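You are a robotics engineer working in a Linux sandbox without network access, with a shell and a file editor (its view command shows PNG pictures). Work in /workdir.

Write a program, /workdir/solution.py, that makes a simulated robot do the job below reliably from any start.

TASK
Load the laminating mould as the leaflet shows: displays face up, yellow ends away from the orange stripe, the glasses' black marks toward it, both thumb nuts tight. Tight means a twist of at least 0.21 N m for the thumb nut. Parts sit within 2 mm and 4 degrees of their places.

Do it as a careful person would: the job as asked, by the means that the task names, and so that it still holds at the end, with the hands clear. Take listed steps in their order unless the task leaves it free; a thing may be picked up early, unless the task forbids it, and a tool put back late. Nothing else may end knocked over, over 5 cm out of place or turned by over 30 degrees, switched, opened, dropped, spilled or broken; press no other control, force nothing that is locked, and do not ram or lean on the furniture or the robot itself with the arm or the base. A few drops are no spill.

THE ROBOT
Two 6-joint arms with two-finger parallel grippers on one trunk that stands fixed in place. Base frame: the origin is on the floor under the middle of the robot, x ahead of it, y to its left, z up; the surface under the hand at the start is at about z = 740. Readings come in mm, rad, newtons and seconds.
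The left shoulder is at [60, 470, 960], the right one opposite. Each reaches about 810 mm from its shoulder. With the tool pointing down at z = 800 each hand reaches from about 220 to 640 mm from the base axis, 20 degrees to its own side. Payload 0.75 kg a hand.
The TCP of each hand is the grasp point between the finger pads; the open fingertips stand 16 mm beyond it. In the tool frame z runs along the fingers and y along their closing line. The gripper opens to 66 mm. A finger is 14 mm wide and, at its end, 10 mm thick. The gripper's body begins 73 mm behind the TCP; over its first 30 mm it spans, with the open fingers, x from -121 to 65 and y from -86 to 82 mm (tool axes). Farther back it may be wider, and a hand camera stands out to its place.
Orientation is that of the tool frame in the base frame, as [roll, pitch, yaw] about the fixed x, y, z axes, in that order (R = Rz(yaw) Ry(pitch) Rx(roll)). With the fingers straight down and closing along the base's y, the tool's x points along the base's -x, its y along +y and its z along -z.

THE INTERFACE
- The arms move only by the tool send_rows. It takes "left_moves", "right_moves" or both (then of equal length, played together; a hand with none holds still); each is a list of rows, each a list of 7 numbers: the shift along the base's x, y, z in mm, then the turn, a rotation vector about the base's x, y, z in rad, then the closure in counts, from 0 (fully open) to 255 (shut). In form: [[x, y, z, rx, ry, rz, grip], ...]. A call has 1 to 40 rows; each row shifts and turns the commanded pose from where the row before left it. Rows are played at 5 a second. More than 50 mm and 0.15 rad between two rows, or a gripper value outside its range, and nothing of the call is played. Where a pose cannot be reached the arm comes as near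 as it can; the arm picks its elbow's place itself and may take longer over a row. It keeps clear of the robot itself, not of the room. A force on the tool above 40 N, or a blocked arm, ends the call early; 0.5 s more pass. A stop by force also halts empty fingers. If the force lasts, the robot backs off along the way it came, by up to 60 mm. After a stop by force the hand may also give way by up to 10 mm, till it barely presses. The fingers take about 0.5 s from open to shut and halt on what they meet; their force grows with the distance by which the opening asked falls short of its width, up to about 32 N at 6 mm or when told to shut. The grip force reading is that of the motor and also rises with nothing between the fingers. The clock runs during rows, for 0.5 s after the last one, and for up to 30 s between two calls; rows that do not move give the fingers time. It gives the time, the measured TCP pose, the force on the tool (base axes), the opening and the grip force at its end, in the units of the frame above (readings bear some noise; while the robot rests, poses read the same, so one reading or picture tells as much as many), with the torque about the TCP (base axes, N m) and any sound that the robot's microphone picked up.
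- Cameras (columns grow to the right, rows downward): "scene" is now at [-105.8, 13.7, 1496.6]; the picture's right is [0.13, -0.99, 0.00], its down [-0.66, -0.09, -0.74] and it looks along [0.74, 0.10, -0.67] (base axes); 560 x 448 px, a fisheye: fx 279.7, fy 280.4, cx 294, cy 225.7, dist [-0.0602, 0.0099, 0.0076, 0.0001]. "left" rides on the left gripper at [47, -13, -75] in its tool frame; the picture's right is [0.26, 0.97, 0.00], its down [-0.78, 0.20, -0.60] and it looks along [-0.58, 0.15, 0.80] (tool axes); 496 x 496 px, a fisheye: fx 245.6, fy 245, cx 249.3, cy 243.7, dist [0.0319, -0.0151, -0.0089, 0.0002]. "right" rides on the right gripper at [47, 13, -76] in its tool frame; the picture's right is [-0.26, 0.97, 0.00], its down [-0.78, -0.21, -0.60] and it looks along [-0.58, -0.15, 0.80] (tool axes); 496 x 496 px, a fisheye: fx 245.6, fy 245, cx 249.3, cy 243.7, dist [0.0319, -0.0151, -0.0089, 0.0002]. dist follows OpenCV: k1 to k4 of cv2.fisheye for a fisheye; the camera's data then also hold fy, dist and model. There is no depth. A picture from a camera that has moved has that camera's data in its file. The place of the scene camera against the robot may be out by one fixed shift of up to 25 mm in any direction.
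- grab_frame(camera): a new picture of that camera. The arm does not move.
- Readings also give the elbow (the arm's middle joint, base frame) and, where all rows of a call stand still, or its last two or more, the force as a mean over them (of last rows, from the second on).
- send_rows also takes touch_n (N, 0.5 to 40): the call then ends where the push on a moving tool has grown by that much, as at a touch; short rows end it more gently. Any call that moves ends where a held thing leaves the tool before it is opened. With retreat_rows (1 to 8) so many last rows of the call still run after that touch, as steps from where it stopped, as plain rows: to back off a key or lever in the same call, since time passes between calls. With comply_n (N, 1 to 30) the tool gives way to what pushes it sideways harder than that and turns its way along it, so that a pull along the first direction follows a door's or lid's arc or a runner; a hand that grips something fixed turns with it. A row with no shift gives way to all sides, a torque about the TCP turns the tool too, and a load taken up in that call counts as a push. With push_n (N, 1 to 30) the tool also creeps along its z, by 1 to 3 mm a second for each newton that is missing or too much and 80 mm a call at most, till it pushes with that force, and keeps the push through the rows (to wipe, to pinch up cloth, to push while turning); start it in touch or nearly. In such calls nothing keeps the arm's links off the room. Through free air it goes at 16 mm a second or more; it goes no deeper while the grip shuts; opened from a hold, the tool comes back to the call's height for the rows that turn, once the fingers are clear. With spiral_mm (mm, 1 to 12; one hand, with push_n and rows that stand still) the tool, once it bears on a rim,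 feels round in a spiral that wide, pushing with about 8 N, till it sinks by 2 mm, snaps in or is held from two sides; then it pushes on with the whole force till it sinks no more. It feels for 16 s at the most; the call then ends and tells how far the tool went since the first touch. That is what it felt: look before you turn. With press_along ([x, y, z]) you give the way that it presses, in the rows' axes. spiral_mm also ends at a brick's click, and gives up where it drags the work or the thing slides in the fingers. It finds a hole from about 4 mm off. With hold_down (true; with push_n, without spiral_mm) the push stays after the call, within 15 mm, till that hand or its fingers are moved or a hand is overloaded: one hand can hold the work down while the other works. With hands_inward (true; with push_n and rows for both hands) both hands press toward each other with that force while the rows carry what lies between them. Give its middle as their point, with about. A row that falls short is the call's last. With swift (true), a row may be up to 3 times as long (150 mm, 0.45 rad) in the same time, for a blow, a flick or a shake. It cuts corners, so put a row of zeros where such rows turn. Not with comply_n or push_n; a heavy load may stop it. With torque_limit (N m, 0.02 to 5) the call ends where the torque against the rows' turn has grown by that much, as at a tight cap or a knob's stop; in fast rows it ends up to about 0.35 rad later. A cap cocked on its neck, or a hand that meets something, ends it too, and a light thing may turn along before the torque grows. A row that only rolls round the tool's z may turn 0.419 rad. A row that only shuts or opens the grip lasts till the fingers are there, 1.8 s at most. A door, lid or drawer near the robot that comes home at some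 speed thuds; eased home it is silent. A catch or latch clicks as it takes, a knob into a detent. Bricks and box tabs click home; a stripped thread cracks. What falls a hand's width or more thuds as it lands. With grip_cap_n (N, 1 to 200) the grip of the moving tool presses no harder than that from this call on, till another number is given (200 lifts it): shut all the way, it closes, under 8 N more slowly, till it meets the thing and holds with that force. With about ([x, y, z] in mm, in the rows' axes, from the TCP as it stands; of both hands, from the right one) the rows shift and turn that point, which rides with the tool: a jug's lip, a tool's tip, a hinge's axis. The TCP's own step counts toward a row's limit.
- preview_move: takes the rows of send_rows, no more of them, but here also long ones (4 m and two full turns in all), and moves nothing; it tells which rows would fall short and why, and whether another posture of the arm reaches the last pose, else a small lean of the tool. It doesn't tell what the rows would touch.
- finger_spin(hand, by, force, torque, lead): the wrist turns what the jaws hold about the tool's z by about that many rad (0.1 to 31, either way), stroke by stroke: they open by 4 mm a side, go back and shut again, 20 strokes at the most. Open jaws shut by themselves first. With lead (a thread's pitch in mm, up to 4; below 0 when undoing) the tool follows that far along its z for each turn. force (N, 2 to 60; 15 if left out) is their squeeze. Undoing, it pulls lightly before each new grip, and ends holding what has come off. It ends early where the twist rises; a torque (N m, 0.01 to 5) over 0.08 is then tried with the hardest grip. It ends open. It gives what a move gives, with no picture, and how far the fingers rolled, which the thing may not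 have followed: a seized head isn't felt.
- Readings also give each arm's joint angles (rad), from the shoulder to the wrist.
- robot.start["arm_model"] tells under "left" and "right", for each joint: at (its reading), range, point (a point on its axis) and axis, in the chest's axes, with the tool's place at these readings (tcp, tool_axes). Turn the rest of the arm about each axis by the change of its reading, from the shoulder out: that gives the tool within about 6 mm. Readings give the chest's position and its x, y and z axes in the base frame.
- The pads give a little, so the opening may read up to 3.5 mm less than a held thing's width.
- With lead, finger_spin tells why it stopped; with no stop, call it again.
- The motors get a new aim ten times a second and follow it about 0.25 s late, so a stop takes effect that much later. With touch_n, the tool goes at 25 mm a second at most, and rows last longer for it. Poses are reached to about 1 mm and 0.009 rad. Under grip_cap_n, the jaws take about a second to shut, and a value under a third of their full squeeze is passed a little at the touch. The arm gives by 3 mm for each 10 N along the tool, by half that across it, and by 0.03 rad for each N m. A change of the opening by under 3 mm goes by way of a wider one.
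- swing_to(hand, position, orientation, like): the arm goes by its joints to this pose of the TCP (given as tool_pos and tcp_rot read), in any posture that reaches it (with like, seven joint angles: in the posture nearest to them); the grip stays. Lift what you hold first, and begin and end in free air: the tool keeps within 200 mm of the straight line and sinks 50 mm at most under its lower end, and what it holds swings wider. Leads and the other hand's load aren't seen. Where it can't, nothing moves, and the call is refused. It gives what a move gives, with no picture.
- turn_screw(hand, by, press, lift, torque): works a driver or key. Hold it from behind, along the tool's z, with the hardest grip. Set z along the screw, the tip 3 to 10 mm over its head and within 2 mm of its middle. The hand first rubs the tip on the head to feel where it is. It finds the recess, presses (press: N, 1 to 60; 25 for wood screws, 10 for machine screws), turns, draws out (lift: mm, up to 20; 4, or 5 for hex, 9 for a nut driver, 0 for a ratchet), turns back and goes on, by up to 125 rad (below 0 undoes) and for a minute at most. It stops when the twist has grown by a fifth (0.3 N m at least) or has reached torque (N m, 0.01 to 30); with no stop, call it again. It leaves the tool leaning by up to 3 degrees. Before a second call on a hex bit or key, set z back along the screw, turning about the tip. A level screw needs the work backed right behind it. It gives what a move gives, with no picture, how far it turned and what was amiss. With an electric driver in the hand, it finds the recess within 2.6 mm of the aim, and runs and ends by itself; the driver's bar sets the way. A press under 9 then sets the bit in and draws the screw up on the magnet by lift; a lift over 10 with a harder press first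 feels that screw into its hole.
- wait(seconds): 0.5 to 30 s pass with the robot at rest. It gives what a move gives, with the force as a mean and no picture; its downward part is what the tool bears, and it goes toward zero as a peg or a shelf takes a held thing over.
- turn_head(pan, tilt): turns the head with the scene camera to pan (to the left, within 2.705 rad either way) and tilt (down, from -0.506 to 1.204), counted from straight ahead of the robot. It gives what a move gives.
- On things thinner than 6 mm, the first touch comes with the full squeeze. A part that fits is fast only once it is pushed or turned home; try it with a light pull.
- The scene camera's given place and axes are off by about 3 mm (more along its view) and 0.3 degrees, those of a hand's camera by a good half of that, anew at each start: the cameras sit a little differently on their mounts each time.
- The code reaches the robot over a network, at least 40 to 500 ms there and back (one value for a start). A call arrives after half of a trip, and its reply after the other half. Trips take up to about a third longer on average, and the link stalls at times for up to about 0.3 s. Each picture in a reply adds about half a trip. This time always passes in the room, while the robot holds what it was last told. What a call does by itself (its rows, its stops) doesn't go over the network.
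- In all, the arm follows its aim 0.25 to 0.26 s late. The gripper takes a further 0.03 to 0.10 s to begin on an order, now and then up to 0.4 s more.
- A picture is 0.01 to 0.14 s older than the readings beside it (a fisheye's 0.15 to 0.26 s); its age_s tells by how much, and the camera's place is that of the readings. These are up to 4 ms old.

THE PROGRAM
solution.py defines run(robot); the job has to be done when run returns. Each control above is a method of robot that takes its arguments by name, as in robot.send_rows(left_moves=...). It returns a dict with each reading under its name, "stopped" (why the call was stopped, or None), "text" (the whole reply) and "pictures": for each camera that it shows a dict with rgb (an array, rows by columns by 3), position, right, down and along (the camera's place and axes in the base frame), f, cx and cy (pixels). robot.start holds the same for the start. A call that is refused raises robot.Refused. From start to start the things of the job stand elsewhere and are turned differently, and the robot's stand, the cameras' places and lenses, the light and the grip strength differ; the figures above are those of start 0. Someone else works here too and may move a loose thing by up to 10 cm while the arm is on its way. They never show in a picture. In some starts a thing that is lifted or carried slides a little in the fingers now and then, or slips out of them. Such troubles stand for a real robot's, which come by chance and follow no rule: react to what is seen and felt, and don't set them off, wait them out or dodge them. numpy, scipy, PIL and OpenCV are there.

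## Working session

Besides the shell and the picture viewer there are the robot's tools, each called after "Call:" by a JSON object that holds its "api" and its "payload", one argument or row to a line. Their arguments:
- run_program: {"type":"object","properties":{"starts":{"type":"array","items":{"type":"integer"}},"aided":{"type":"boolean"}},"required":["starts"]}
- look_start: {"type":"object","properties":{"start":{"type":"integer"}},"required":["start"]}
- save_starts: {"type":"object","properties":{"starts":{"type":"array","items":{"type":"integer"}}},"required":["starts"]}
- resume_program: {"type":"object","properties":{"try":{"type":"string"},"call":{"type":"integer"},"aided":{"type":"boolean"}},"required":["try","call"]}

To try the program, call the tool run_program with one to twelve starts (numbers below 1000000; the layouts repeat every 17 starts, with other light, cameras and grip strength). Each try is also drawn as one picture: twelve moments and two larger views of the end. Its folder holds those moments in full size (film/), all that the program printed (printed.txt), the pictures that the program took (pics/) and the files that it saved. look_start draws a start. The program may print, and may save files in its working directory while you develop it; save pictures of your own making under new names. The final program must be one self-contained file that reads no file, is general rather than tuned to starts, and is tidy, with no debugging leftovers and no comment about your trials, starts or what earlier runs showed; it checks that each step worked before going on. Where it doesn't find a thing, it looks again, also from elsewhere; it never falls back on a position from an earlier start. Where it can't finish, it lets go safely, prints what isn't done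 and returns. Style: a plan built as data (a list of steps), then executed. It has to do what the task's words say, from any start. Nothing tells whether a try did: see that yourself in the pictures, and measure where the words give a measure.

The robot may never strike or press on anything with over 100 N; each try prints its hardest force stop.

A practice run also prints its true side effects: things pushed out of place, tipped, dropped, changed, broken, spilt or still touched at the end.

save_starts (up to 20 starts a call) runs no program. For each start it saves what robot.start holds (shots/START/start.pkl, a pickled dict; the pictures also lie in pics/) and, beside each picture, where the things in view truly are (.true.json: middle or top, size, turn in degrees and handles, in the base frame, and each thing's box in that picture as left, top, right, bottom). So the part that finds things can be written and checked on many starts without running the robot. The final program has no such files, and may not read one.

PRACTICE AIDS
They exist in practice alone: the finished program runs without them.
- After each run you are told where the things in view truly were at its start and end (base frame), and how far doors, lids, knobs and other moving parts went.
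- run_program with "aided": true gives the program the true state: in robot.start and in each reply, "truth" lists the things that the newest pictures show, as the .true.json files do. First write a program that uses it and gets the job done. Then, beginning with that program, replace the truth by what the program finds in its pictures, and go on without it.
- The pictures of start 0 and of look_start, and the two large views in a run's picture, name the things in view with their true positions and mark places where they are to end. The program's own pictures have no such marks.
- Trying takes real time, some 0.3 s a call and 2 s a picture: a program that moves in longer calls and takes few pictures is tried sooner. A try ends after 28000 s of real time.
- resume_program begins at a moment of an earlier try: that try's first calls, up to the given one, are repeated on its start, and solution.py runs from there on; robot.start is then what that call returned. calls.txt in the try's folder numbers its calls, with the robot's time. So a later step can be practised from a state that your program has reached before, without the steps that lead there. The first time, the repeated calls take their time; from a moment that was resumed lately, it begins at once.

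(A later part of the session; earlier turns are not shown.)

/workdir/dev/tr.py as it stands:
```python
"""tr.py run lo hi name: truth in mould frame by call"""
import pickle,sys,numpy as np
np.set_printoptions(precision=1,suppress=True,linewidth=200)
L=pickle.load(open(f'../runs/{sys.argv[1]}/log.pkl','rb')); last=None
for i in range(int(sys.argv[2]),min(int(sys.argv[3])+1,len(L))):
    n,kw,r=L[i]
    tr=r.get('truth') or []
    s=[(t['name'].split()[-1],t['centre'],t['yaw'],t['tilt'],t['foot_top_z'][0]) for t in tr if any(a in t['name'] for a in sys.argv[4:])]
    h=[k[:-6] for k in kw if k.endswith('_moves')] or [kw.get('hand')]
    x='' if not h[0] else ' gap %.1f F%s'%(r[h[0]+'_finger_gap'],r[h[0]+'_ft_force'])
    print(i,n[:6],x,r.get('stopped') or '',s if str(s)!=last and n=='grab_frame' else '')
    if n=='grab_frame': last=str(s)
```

View /workdir/pics/a.png

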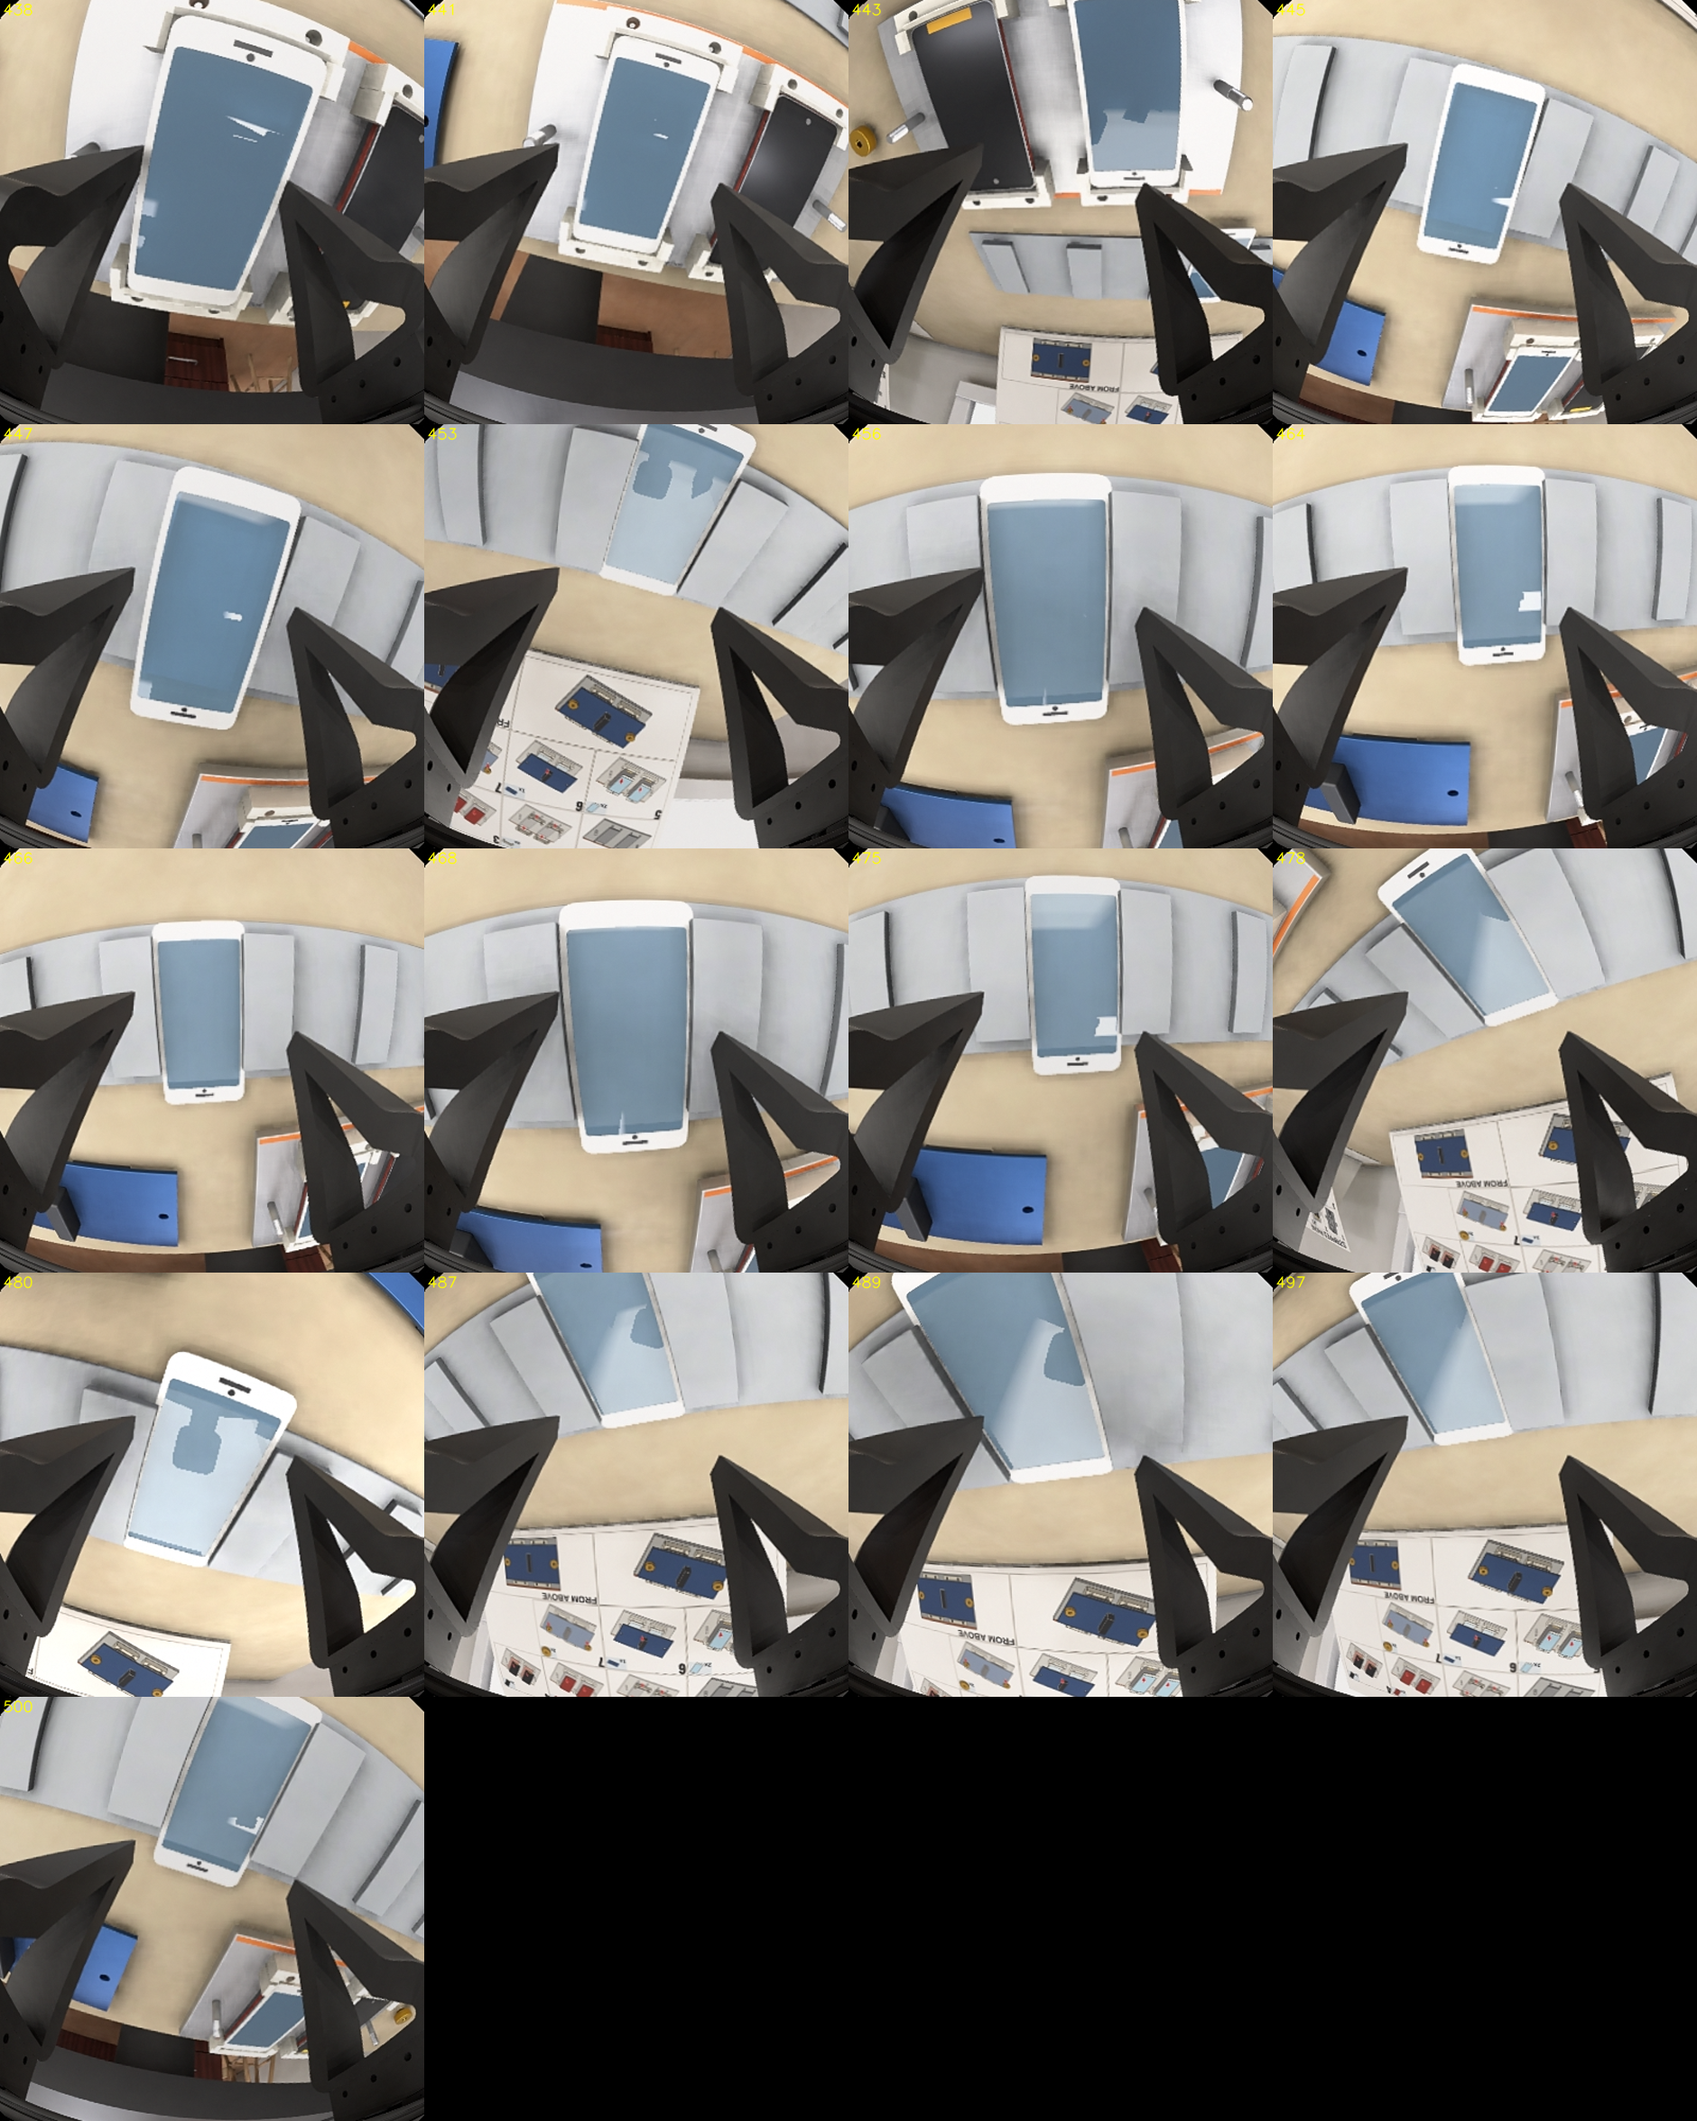

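```bash
cd /workdir/dev && ls -d ../runs/0[23]*_start* | awk -F'start' '$2%17==8' ; for r in 031_start93 023_start42 023_start59 025_start59; do echo == $r; grep -h "MOVE gla\|shoved\|pressed\|drawn\|TROUBLE\|closed" ../runs/$r/notes.txt 2>/dev/null | awk '/MOVE gla/{p=1} /MOVE pla/{p=0} p' | cut -c1-130; done; python tr.py 031_start93 290 345 glass rest | grep grab | grep "\[" | cut -c1-330
```

```text
../runs/020_start25
../runs/021_start42
../runs/022_start8
../runs/023_start59
../runs/026_start8
../runs/028_start76
../runs/029_start8
../runs/031_start93
../runs/032_start110
== 031_start93
[267] MOVE gla(516,174,12.1)L 0.1/0.4 l0.15 p0,6,1 =(359,-41,30)
[270] MOVE gla(516,173,11.5)L* 0.1/0.4 l0.15 p0,6,1 =(359,-41,30)
[275] closed 57.50 7.70 [-0.77 -2.79  2.34  0.44 -0.06  0.25]
[277] MOVE gla(516,171,27.4)LH 0.0/0.3 l0.15 p0,5,1 =(359,-41,30)
[289] MOVE gla(540,59,11.4)L 1.7/3.9 l-0.45 p0,-6,3 >(362,-89,30)
[291] MOVE gla(540,59,11.4)L* 1.8/3.9 l-0.45 p0,-6,3 >(362,-89,30)
[295] closed 57.30 7.90 [-4.42 -1.73  0.9   0.48 -0.56 -0.35]
[297] MOVE gla(541,56,23.3)LH 0.0/4.3 l-0.18 p0,-9,1 >(537,186,10)
[305] MOVE gla(537,186,11.8)L 0.1/2.5 l0.30 p0,-6,2 >(362,-89,30)
[307] MOVE gla(538,186,11.8)L* 0.1/2.5 l0.30 p0,-6,2 >(362,-89,30)
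[312] closed 57.50 8.50 [-0.72  0.1   5.93 -0.13  0.35 -0.01]
[314] MOVE gla(538,186,26.1)LH 0.0/2.3 l0.30 p0,-6,2 >(362,-89,30)
[322] MOVE gla(363,-90,31.1)R 0.0/0.0 p0,0,0 =(365,-137,30)
[325] MOVE gla(363,-90,31.4)R* 0.0/0.0 p0,0,0 =(365,-137,30)
[329] closed 57.70 7.80 [ 1.45  0.03  5.9   0.01  0.12 -0.02]
[331] MOVE gla(363,-90,48.7)RH 0.0/0.0 p0,0,0 =(365,-137,30)
[347] closed 19.70 28.30 [ 0.35  0.58  0.46  0.11  0.   -0.12]
[368] closed 19.70 28.30 [ 0.58  0.06  0.72  0.08  0.04 -0.05]
[390] closed 29.30 13.30 [ 1.62 -1.39  1.73  0.32  0.27 -0.19]
[409] closed 27.90 13.10 [-1.07 -0.81 -0.16  0.03 -0.34  0.04]
[426] closed 29.00 [ 0.02 -1.09 22.44] [2.4, -2.8, 0.3] -0.01
[434] closed 27.00 [ 0.15 -0.63 23.93] [1.8, -2.6, -0.3] 0.01
[442] closed 28.80 [-0.03  0.18 22.27] [1.2, -2.0, 0.4] -0.04
[450] closed 28.20 [-1.49  0.42 23.72] [-1.9, 4.2, -0.7] 0.00
[458] closed 29.30 [ 0.93 -0.55 25.32] [-1.3, 1.1, -1.1] -0.01
[466] closed 27.80 [-0.39 -0.61 22.82] [-0.5, 0.0, -0.5] 0.04
[474] closed 29.00 [ 0.11  0.4  26.91] [-1.5, 2.5, 0.4] 0.01
[481] closed 29.00 [-0.33  0.01 22.54] [1.7, 1.9, 0.4] 0.01
[489] closed 27.40 [-0.26 -0.07 24.58] [-0.2, 0.4, -0.2] 0.01
[498] closed 29.00 [-0.29 -0.33 23.26] [2.1, 2.9, -1.0] 0.03
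[506] closed 28.00 [ 0.75  0.93 24.17] [-1.2, 0.7, -0.3] -0.03
[516] closed 29.00 [-0.7  -0.93 24.13] [-0.3, -0.2, -0.2] -0.02
[525] closed 26.80 [ 0.46 -0.11 23.16] [0.3, -0.2, 0.3] -0.01
[533] closed 28.90 [ 0.49  1.63 22.24] [0.3, 0.1, -0.3] 0.01
[542] closed 26.80 [ 1.56 -1.2  23.56] [2.2, -4.8, 0.8] -0.03
[555] closed 26.90 [ 0.23  0.41 22.01] [2.6, 3.0, -0.4] 0.00
== 023_start42
== 023_start59
[288] MOVE gla(515,173,10.9)L 0.1/0.4 l0.15 p0,6,1 =(359,-41,30)
[290] MOVE gla(516,173,11.5)L* 0.1/0.4 l0.15 p0,6,1 =(359,-41,30)
[295] closed 57.30 8.40 [-0.93 -3.9   1.99  0.69 -0.23  0.24]
[297] MOVE gla(517,169,27.9)LH 0.0/0.3 l0.14 r-0.01 p0,4,1 =(359,-41,30)
[312] MOVE gla(540,59,11.4)L 1.8/4.0 l-0.45 p0,-6,3 >(362,-89,31)
[314] MOVE gla(540,59,11.5)L* 1.7/3.9 l0.30 p0,-6,2 >(362,-89,31)
[321] closed 57.50 8.70 [ 3.32  1.54  0.14 -0.31  0.76 -0.29]
[323] MOVE gla(543,58,28.7)LH 0.0/2.2 l0.32 p0,-7,2 >(362,-89,31)
[332] MOVE gla(363,-88,31.4)R 0.0/0.0 p0,0,0 =(364,-137,30)
[335] MOVE gla(363,-89,31.7)R* 0.0/0.0 p0,0,0 =(364,-137,30)
[340] closed 57.40 8.20 [-0.97 -1.54  5.16  0.03 -0.2   0.1 ]
[342] MOVE gla(364,-87,47.5)RH 0.0/0.0 p0,0,0 =(364,-137,30)
[360] closed 20.00 26.60 [ 0.41  0.22 -0.49  0.21  0.05 -0.12]
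[382] closed 19.60 26.50 [-0.04  0.5  -0.22  0.07 -0.07 -0.16]
[403] closed 28.10 13.40 [-0.53 -0.24  1.26  0.21  0.01 -0.32]
[423] closed 29.40 13.10 [ 0.17  0.7  -0.97  0.01 -0.17 -0.07]
[438] closed 27.00 [ 0.46 -0.24 21.75] [-1.2, 0.4, -0.6] 0.02
[448] closed 28.90 [-1.48 -0.04 19.31] [2.6, -2.4, -0.5] -0.01
[456] closed 28.20 [-2.07  0.11 20.09] [-1.3, 1.4, -0.7] -0.04
[465] closed 29.20 [-0.83  0.22 21.6 ] [-0.3, -1.1, -0.7] -0.01
[473] closed 28.60 [-0.38 -0.93 23.25] [1.9, -2.3, 0.1] -0.01
[481] closed 29.00 [-0.95 -0.33 24.  ] [0.7, 0.1, 1.6] -0.04
[489] closed 29.20 [-0.93  0.99 21.11] [-0.1, 0.3, 0.1] -0.03
[498] closed 27.00 [-0.04  0.23 22.21] [-0.8, -1.5, 0.0] 0.09
[506] closed 28.90 [-0.61  0.98 23.64] [1.3, -0.2, 0.2] -0.01
[514] closed 28.00 [-1.03  0.31 25.11] [1.8, 0.3, -0.4] -0.01
[522] closed 29.20 [-1.21  1.48 21.43] [-0.4, -0.8, -0.2] 0.02
[531] closed 28.20 [-0.87  1.39 21.93] [0.5, 0.7, -0.7] 0.01
[541] closed 28.90 [-0.82  0.39 23.13] [-2.0, -1.0, 0.1] -0.00
[552] closed 27.20 [-1.33  1.04 22.06] [-0.3, 1.3, 0.9] 0.06
[569] closed 28.10 [ 0.1   0.02 19.83] [2.5, -2.7, 0.2] 0.02
== 025_start59
291 grab_f   [('glass', [361.0, -44.0, 771.0], -87.0, 0, 770.0), ('glass', [543.0, 57.0, 752.0], 93.0, 0, 751.0), ('rest', [556.0, 55.0, 745.0], -90.0, 0, 740.0)]
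297 grab_f   [('glass', [361.0, -44.0, 771.0], -87.0, 0, 770.0), ('glass', [544.0, 54.0, 763.0], 93.0, 16, 745.0), ('rest', [556.0, 55.0, 745.0], -90.0, 0, 740.0)]
299 grab_f   [('glass', [361.0, -44.0, 771.0], -87.0, 0, 770.0), ('glass', [543.0, 187.0, 763.0], 84.0, 4, 758.0), ('rest', [556.0, 55.0, 745.0], -90.0, 0, 740.0)]
302 grab_f   [('glass', [361.0, -44.0, 771.0], -87.0, 0, 770.0), ('glass', [542.0, 184.0, 752.0], 84.0, 0, 751.0), ('rest', [556.0, 55.0, 745.0], -90.0, 0, 740.0)]
314 grab_f   [('glass', [361.0, -44.0, 771.0], -87.0, 0, 770.0), ('glass', [541.0, 184.0, 766.0], 84.0, 0, 765.0), ('rest', [556.0, 55.0, 745.0], -90.0, 0, 740.0)]
317 grab_f   [('glass', [361.0, -44.0, 771.0], -87.0, 0, 770.0), ('glass', [362.0, -90.0, 784.0], 11.0, 0, 783.0), ('rest', [556.0, 55.0, 745.0], -90.0, 0, 740.0)]
319 grab_f   [('glass', [361.0, -44.0, 771.0], -87.0, 0, 770.0), ('glass', [364.0, -92.0, 774.0], 12.0, 0, 773.0), ('rest', [556.0, 55.0, 745.0], -90.0, 0, 740.0)]
322 grab_f   [('glass', [361.0, -44.0, 771.0], -87.0, 0, 770.0), ('glass', [365.0, -93.0, 772.0], 12.0, 1, 770.0), ('rest', [556.0, 55.0, 745.0], -90.0, 0, 740.0)]
331 grab_f   [('glass', [361.0, -44.0, 771.0], -87.0, 0, 770.0), ('glass', [365.0, -93.0, 788.0], 12.0, 1, 787.0), ('rest', [556.0, 55.0, 745.0], -90.0, 0, 740.0)]
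333 grab_f   [('glass', [361.0, -44.0, 771.0], -87.0, 0, 770.0), ('glass', [367.0, -140.0, 784.0], -87.0, 0, 783.0), ('rest', [556.0, 55.0, 745.0], -90.0, 0, 740.0)]
336 grab_f   [('glass', [361.0, -44.0, 771.0], -87.0, 0, 770.0), ('glass', [366.0, -139.0, 778.0], -87.0, 0, 777.0), ('rest', [556.0, 55.0, 745.0], -90.0, 0, 740.0)]
339 grab_f   [('glass', [361.0, -44.0, 771.0], -87.0, 0, 770.0), ('glass', [366.0, -139.0, 771.0], -87.0, 0, 770.0), ('rest', [556.0, 55.0, 745.0], -90.0, 0, 740.0)]
```

```bash
cd /workdir; ls; wc -l src/*; cat dev/ed.py
```

```text
cache
dev
pics
runs
shots
solution.py
src
start0
   112 src/10_math.py
   126 src/20_solids.py
   144 src/25_parts.py
   104 src/30_view.py
    43 src/32_fingers.py
   151 src/35_fit.py
    58 src/37_find.py
    71 src/40_linkage.py
   121 src/45_belief.py
   226 src/50_arm.py
   109 src/55_ground.py
   187 src/60_bench.py
   202 src/62_guess.py
    74 src/65_stock.py
   140 src/70_holds.py
   132 src/72_routes.py
   128 src/74_shoves.py
   338 src/80_handling.py
   182 src/85_job.py
  2648 total
def sub(p,a,b):
    import glob
    p=glob.glob('/workdir/src/'+p+'*')[0]; s=open(p).read(); assert s.count(a)==1,(p,s.count(a),a); open(p,'w').write(s.replace(a,b))
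def cut(p,a,b,new=''):
    import glob
    p=glob.glob('/workdir/src/'+p+'*')[0]; s=open(p).read(); i=s.index(a); j=s.index(b,i) if b else len(s); open(p,'w').write(s[:i]+new+s[j:])
```

```bash
cd /workdir; cat src/70_holds.py src/72_routes.py
```

```text
# ---------------------------------------------------------------- ways to hold a thing

@dataclass
class Grip:
    """How a kind of thing is held."""
    width: float            # between the fingers
    force: float            # N
    press: float            # how much deeper than its hold the hand is sent
    release: float          # the opening at which it is let go
    drop: float = 0.0       # how high over its place in the mould it is let go, to slide home on the pins or guides
    aside: float = 1.7      # how far to the side of that it may then be,
    above: float = 4.5      # and how far above
    seat: tuple = (2.2, 2.8)    # how far to the side of its place and above it the pictures may show it in the end


GRIPS = {GUIDE: Grip(14.2, 20, 0, 22, 10, 1.9), PLATE: Grip(19.4, 40, 0, 34, 1, 3.4, 6.5, (3.2, 3.2)),
         NUT: Grip(29.8, 15, 0, OPEN, 0, 3.0, 1.7, (3.0, 2.5)), PAD: Grip(58, 10, 2.5, OPEN, 8, seat=(2.5, 3.5)),
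         DISPLAY: Grip(58, 10, 2.5, OPEN, 5, seat=(2.2, 3.3)), GLASS: Grip(58, 10, 2.5, OPEN, 3.5, seat=(2.2, 2.4))}
GRIPS |= {NUT_ON_HEAD: Grip(29.8, 20, 0, 46), NUT_ON_RIM: Grip(29.8, 20, 0, 46), GUIDE_ON_END: Grip(14.2, 20, 0, 54),
          GUIDE_ON_HEAD: Grip(14.2, 20, 0, 36), GUIDE_ON_BACK: Grip(21.6, 20, 0, 42), GUIDE_ON_ARMS: Grip(21.6, 20, 0, 42)}
LEANS = (0, -0.15, 0.15, -0.3, 0.3, -0.45, 0.45, -0.6, -0.74, -0.87)


def tool_at(point, spin, lean):
    """The tool's pose with its fingertips' lowest edge at a point. Without spin the fingers close along y;
    they lean about that line, below 0 with the camera's side down."""
    R = turns(2, spin) @ turns(1, lean) @ DOWN
    return pose(R, np.array(point) - R @ [-7 * np.sign(lean), 0, TIP])


class Holds:
    """Poses of the tool in a thing's frame, before and after the jaws have turned the thing straight;
    the opening at which they come down, what they hold between them, and how risky each is."""

    def __init__(self, before, after, gap, width, risk):
        self.before, self.after, self.gap, self.width, self.risk = (np.array(a) for a in (before, after, gap, width, risk))

    def __getitem__(self, i):
        return Holds(self.before[i], self.after[i], self.gap[i], self.width[i], self.risk[i])


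def pinch(kind):
    """Where the fingertips go on a nut or a guide that may have tipped over, and the spins with which they can."""
    point = apply(kind.stance, (0, 0, 10.3) if kind.upright is NUT else (8, 0, 10.8))
    return np.r_[point[:2], max(point[2] - 4, 2.5)], np.arange(12) * np.pi / 6 if kind is NUT_ON_HEAD else (0, np.pi)


@functools.cache
def righting_holds(kind):
    """The holds in which a thing that has tipped over can be given a quarter turn, and be put down as the next kind."""
    lying, floor, grip, found = kind if kind.righted.tipped else kind.upright, Ground([], 0), GRIPS[kind], []
    for spin, lean in lattice(pinch(kind)[1], np.arange(-0.96, 1, 0.04)):
        tool = inv(lying.stance) @ tool_at(pinch(lying)[0], np.pi * (spin >= np.pi), lean)
        before, after = flat(0, 0, 0, spin % np.pi) @ kind.stance @ tool, kind.righted.stance @ tool
        room = floor.over_hand(np.array([before, after]), grip.release).min()
        found += [(before, after, grip.release, grip.width, 1 / room)] if room > 1 else []
    return Holds(*zip(*found))


@functools.cache
def holds(kind, plain=False):
    """The ways to hold a kind of thing; the plain ones are those for a thing that lies clear of others."""
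    found = []

    def offer(point, spins, gap, risk, skew=0.0, roll=0.0, width=GRIPS[kind].width, leans=LEANS):
        for spin, lean in itertools.product(spins, leans) if risk <= (0 if plain else 3.5) else ():
            after = pose(turns(1, roll), (0, 0, -29 * abs(roll))) @ tool_at(point, spin, lean)
            before = shift(*point) @ flat(0, 0, 0, skew) @ inv(shift(*point)) @ after
            droop = (0.3 + abs(lean)) * abs(point[1]) / 4 * (kind in SHEETS and lean != 0)
            found.append((before, after, gap, width, risk + (8 if kind is PLATE else 1.6) * lean ** 2 + droop))

    along, across = (0, np.pi), (np.pi / 2, -np.pi / 2)
    if kind in SHEETS:
        for y, skew, roll in itertools.product((0, -10, 10, -20, 20, -32, 32), (0, -0.11, 0.11, -0.22, 0.22), (0, -0.06, 0.06, -0.12, 0.12)):
            offer((0, y, 0), across, OPEN, (y / 25) ** 2 + 40 * skew ** 2 + 80 * roll ** 2, skew, roll)
    elif kind is GUIDE:
        for x, z, gap, skew in itertools.product((0, -9, 9), (8, 12), (34, 24), (0, -0.3, 0.3, -0.6, 0.6)):
            if gap > 30 or not skew:
                offer((x, 0, z), along, gap + 15 * abs(skew), abs(x) / 25 + (z - 8) / 8 + (34 - gap) / 25 + 3 * skew ** 2, skew)
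        for x, z, skew in itertools.product((-33.2, 33.2), (8, 12), (0, -0.3, 0.3)):
            offer((x, 7, z), along, 48, 2.6 + (z - 8) / 8 + 3 * skew ** 2, skew, width=28.1)
        for x in (-33.2, 33.2):         # by one arm, where it lies far out and crosswise
            offer((x, 16, 9), across[:1], 24, 3.0, width=7.6, leans=(-0.3, -0.45, -0.6))
            offer((x, 22, 8), across[1:], 24, 3.0, width=7.6, leans=(-0.6, -0.74, -0.87))
    elif kind.tipped:
        offer(*pinch(kind), GRIPS[kind].release, 0)
    elif kind is PLATE:
        offer((0, 0, 17), across, 40, 0)
        offer((0, 0, 19), along, OPEN, 3.5, width=63.6)
    else:
        for gap in (46, 38):
            offer((0, 0, 6), np.arange(12) * np.pi / 6, gap, (46 - gap) / 25)
        for spin, short in lattice(np.arange(24) * np.pi / 12, (5, 10)):        # short of its middle, where it lies far out
            offer(turns(2, spin) @ (-short, 0, 4), [spin], 46, short / 4, leans=LEANS[-1:])
    return Holds(*zip(*found))


def reach(arm, tools, lift=28):
    """How risky it is to work at each pose of the tool: endless if it, or the place above it, is at the arm's limits."""
    outward = 4 * unit((tools[..., :3, 3] - arm.linkage.shoulder) * [1, 1, 0])
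    low, high = (arm.solve(poses(tools[..., :3, :3], tools[..., :3, 3] + outward + [0, 0, up])) for up in (-3, lift))
    room = np.minimum(arm.linkage.room(low), arm.linkage.room(high))
    risk = 0.6 * np.exp(-np.maximum(room, 0) / 0.06) + 2.5 * near_trunk(tools)
    return np.where((room > 0) & (np.abs(high - low).max(-1) < 0.5), risk, np.inf)


class Surroundings:
    """What stands about a thing that is to be taken or put down."""

    def __init__(self, bench, thing, *without):
        others = [other for other in bench.things if other not in (thing, *without) and other.carrier not in bench.arms]
        self.thing, self.ground = thing, Ground(others)
        self.loose = Ground([other for other in others if other.kind not in (REST, MOULD) and other.carrier is None], 0)

    def risk(self, arm, tools, gap, width):
        """How risky it is for the fingers to come down, or to open, at each pose of the tool."""
        risk = reach(arm, tools)
        if self.thing.kind is PLATE:
            risk += (np.maximum(norm((tools[..., :3, 3] - arm.linkage.shoulder)[..., :2]) - 560, 0) / 50) ** 2
        gap, width = np.broadcast_to(gap, risk.shape), np.broadcast_to(width, risk.shape)
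        for opening, held in set(zip(gap[risk < np.inf], width[risk < np.inf])):
            chosen = (risk < np.inf) & (gap == opening) & (width == held)
            risk[chosen] += self.crowding(tools[chosen], opening, held)
        return risk

    def crowding(self, tools, gap, width):
        kind = self.thing.kind
        tips = fingertips(gap, width)
        near, wide = (self.ground.over(tools, tips, grow) for grow in (1, 3))
        hand = self.ground.over_hand(tools, gap) - GRIPS[kind].press
        risk = np.where(hand > 0, 0.5 * np.exp(-np.maximum(hand, 0) / 4), np.inf)
        if kind not in SHEETS:
            return np.where(near > -1, risk + 0.8 * (wide < 0) + 0.8 * (near < 0), np.inf)
        bite = kind.height + np.minimum(self.ground.over(tools, fingertips(width + 1), 1), near + 1.5)
        risk += np.interp(bite, (0, 1, 3), (3, 0.5, 0)) + 1.0 * (kind.height + wide < -1.5)
        risk += np.interp(bite, (2.2, 3.5), (2, 0)) * np.abs(tools[:, 2, 0])
        on_another, kept_down = (self.loose.over(tools, both_fingers(np.array([[0, 0, TIP]]), span), 0) < 7 for span in (0, gap + 7))
        risk += 6 * (on_another & ~kept_down)       # the jaws would close on two sheets
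        return np.where(bite > -0.2, risk + 2.0 * (self.loose.over(tools, tips, 2) < GRIPS[kind].press + 0.5), np.inf)

# ---------------------------------------------------------------- routes: which hand, which hold, and which stops on the way

STOP_RISK = 2.0


def free_spots(bench, around, kind, count=350):
    """Poses in which a thing would stand firmly and clear of others: on the table, the sheet rest or the press plate."""
    here, draw = np.r_[around.thing.T[:2, 3], yaw_of(around.thing.T)], bench.random.uniform
    places = np.r_[here + draw(-1, 1, (25, 3)) * [25, 25, 0.2], draw([*LOW, -np.pi], [*HIGH, np.pi], (6000, 3))]
    places = places[bench.top.bare(places) & (around.loose.height(places, 18) == 0)]
    yaws, places = places[:, 2], places * [1, 1, 0]
    spots, under = poses(turns(2, yaws), places), skin(kind.shape)
    points = np.float32(under @ np.swapaxes(spots[:, :3, :3], 1, 2) + places[:, None])
    spots[:, 2, 3] = z = (around.ground.height(points, 3) - under[:, 2]).max(1)
    touching = around.ground.height(points) - under[:, 2] > z[:, None] - 0.7
    firm = np.ones(len(spots), bool)
    for way in disc(0, 0, 1, 8):
        extent = under[:, :2] @ way
        firm &= np.where(touching, extent, 0).max(1) >= min(11, 0.9 * extent[under[:, 2] == under[:, 2].min()].max())
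    off_mould = Ground([bench.mould], 0).height(points, 12).max(1) == 0
    on_plate = (kind is NUT) & (np.abs(z - TABLE - 41) < 5)
    clear = bench.top.bare(points).all(1) & (around.loose.height(points, 18).max(1) == 0) & (off_mould | on_plate)
    return spots[firm & clear][:count]


def spots_across(bench, around):
    """Poses in which a sheet or the plate would lie crosswise on the mould, where both hands get at it."""
    ways = (-np.pi / 2, np.pi / 2)
    if around.thing.kind is PLATE:
        return np.array([bench.mould.T @ flat(x, 0, DECK + GUIDE.height, way) for x, way in lattice((-30, -15, 0, 15, 30), ways)])
    offered = lattice((-6, 0, 6), (-0.3, -0.15, 0, 0.15, 0.3), ways)
    return np.array([around.ground.resting(bench.mould.T @ flat(0, y, BED, skew + way), 25) for y, skew, way in offered])


@dataclass
class Leg:
    """One carry: the hand, its hold, which way up it puts the thing and where."""
    risk: float
    thing: Thing
    arm: Arm
    hold: Holds
    kind: Kind
    to: np.ndarray
    final: bool


class Routes:
    """The ways in which a thing can get to a goal, with up to two stops at which the hold or the hand is changed."""

    def __init__(self, bench, thing, *without, righting=True):
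        self.bench, self.thing, self.without = bench, thing, without
        self.kind = thing.kind.righted if righting and thing.carrier not in bench.arms else thing.kind
        self.around = Surroundings(bench, thing, *without)
        self.plain = holds(self.kind, True)

    def spots(self):
        spots = free_spots(self.bench, self.around, self.kind)
        return np.r_[spots, spots_across(self.bench, self.around)] if self.kind in (PLATE, *SHEETS) else spots

    def at_spots(self):
        return {arm: self.setting(arm, self.spots, self.plain) for arm in self.bench.arms}

    def setting(self, arm, places, held):
        """The risk of putting the thing down, for each place and each hold."""
        gap = np.minimum(GRIPS[self.kind].release - GRIPS[self.kind].width + held.width, OPEN)
        return self.around.risk(arm, places[:, None] @ held.after, gap, held.width)

    def finishing(self, arm, goals, held):
        """The same for the goals, where the hand should be upright: for a nut it has to be."""
        lean = np.arccos(np.clip(-held.after[:, 2, 2], -1, 1))
        risk = self.setting(arm, shift(z=GRIPS[self.kind].drop) @ goals, held) + 2.5 * lean ** 2
        return np.where((lean > 0.12) & (self.kind is NUT), np.inf, risk)

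    def remaining(self, goals):
        """For each spot, the risk of getting from it to a goal."""
        if self.kind.tipped:
            then = righting_holds(self.kind)
            tools = self.spots[:, None] @ then.before
            risks = [self.around.risk(arm, tools, then.gap, then.width) + then.risk for arm in self.bench.arms]
            return STOP_RISK + np.min(risks, (0, 2))
        left = np.full(len(self.spots), np.inf)
        for _ in range(2):
            ways = []
            for arm, at in self.at_spots.items():
                onward = np.minimum(self.finishing(arm, goals, self.plain).min(0), (at + left[:, None]).min(0, initial=np.inf))
                ways.append((at + self.plain.risk + onward).min(1))
            left = STOP_RISK + np.minimum(*ways)
        return left

    def takings(self, arm):
        """The better holds in which a hand can take the thing where it lies, each with its whole risk."""
        offered = holds(self.kind) if self.kind is self.thing.kind else righting_holds(self.thing.kind)
        risk = offered.risk + self.around.risk(arm, self.thing.T @ offered.before, offered.gap, offered.width)
        risk += self.thing.misses * self.bench.random.uniform(0.5, 1.5, len(risk))
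        order = np.argsort(risk)[:np.isfinite(risk).sum()]
        order = order[np.sort(np.unique(offered.after[order, :3, :3].round(3).reshape(len(order), 9), axis=0, return_index=True)[1])]
        found = offered[order]
        found.risk = risk[order]
        return found

    def safest(self, arm, held, places, onward, final, far=1500):
        """The best pair of a hold and a place; a way as long as far counts as one unit of risk."""
        risk = held.risk + onward + norm(places[:, None, :2, 3] - self.thing.T[:2, 3]) / far
        place, hold = np.unravel_index(risk.argmin(), risk.shape)
        return Leg(risk.min(), self.thing, arm, held[hold], self.kind, places[place], final)

    def best(self, goals, aside=False):
        """The first leg of the best route, or None. With aside it ends at a stop, wherever the goals are."""
        carrier, legs, askance, hanging = self.thing.carrier, [], False, False
        if carrier in self.bench.arms:
            held = inv(self.thing.local)
            askance, hanging = norm(held[2, :3] - carrier.hold.after[2, :3]) > 0.11, held[2, 3] - carrier.hold.after[2, 3] > 7
            held[2, 3] -= min(apply(held, fingertips(carrier.gap))[:, 2].min(), 0)
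            choices = {carrier: Holds([held], [held], [OPEN], [carrier.hold.width], [0.0])}
        else:
            choices = {arm: self.takings(arm) for arm in self.bench.arms}
        choices, far = {arm: held for arm, held in choices.items() if len(held.risk)}, 40 if hanging else 1500
        for arm, held in choices.items() if not (aside or self.kind.tipped) else ():
            legs.append(self.safest(arm, held, goals, self.finishing(arm, goals, held) + 4 * askance, True, far))
        least = min((held.risk.min() for held in choices.values()), default=np.inf)
        if min((leg.risk for leg in legs), default=np.inf) > least + STOP_RISK + 0.5 and len(self.spots):
            left = np.minimum(self.remaining(goals), 50 if aside or carrier in self.bench.arms else np.inf)
            left[aside & (norm(self.spots[:, :2, 3] - self.bench.mould.T[:2, 3]) < 80)] = np.inf
            for arm, held in choices.items():
                legs.append(self.safest(arm, held, self.spots, self.setting(arm, shift(z=2) @ self.spots, held) + left[:, None], False, far))
        leg = min((leg for leg in legs if leg.risk < np.inf), key=lambda leg: leg.risk, default=None)
        if self.kind is not self.thing.kind and (leg is None or leg.hold.risk > 2.5):       # it needs more room to be righted
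            return Routes(self.bench, self.thing, *self.without, righting=False).best(goals, aside) or leg
        return leg
```

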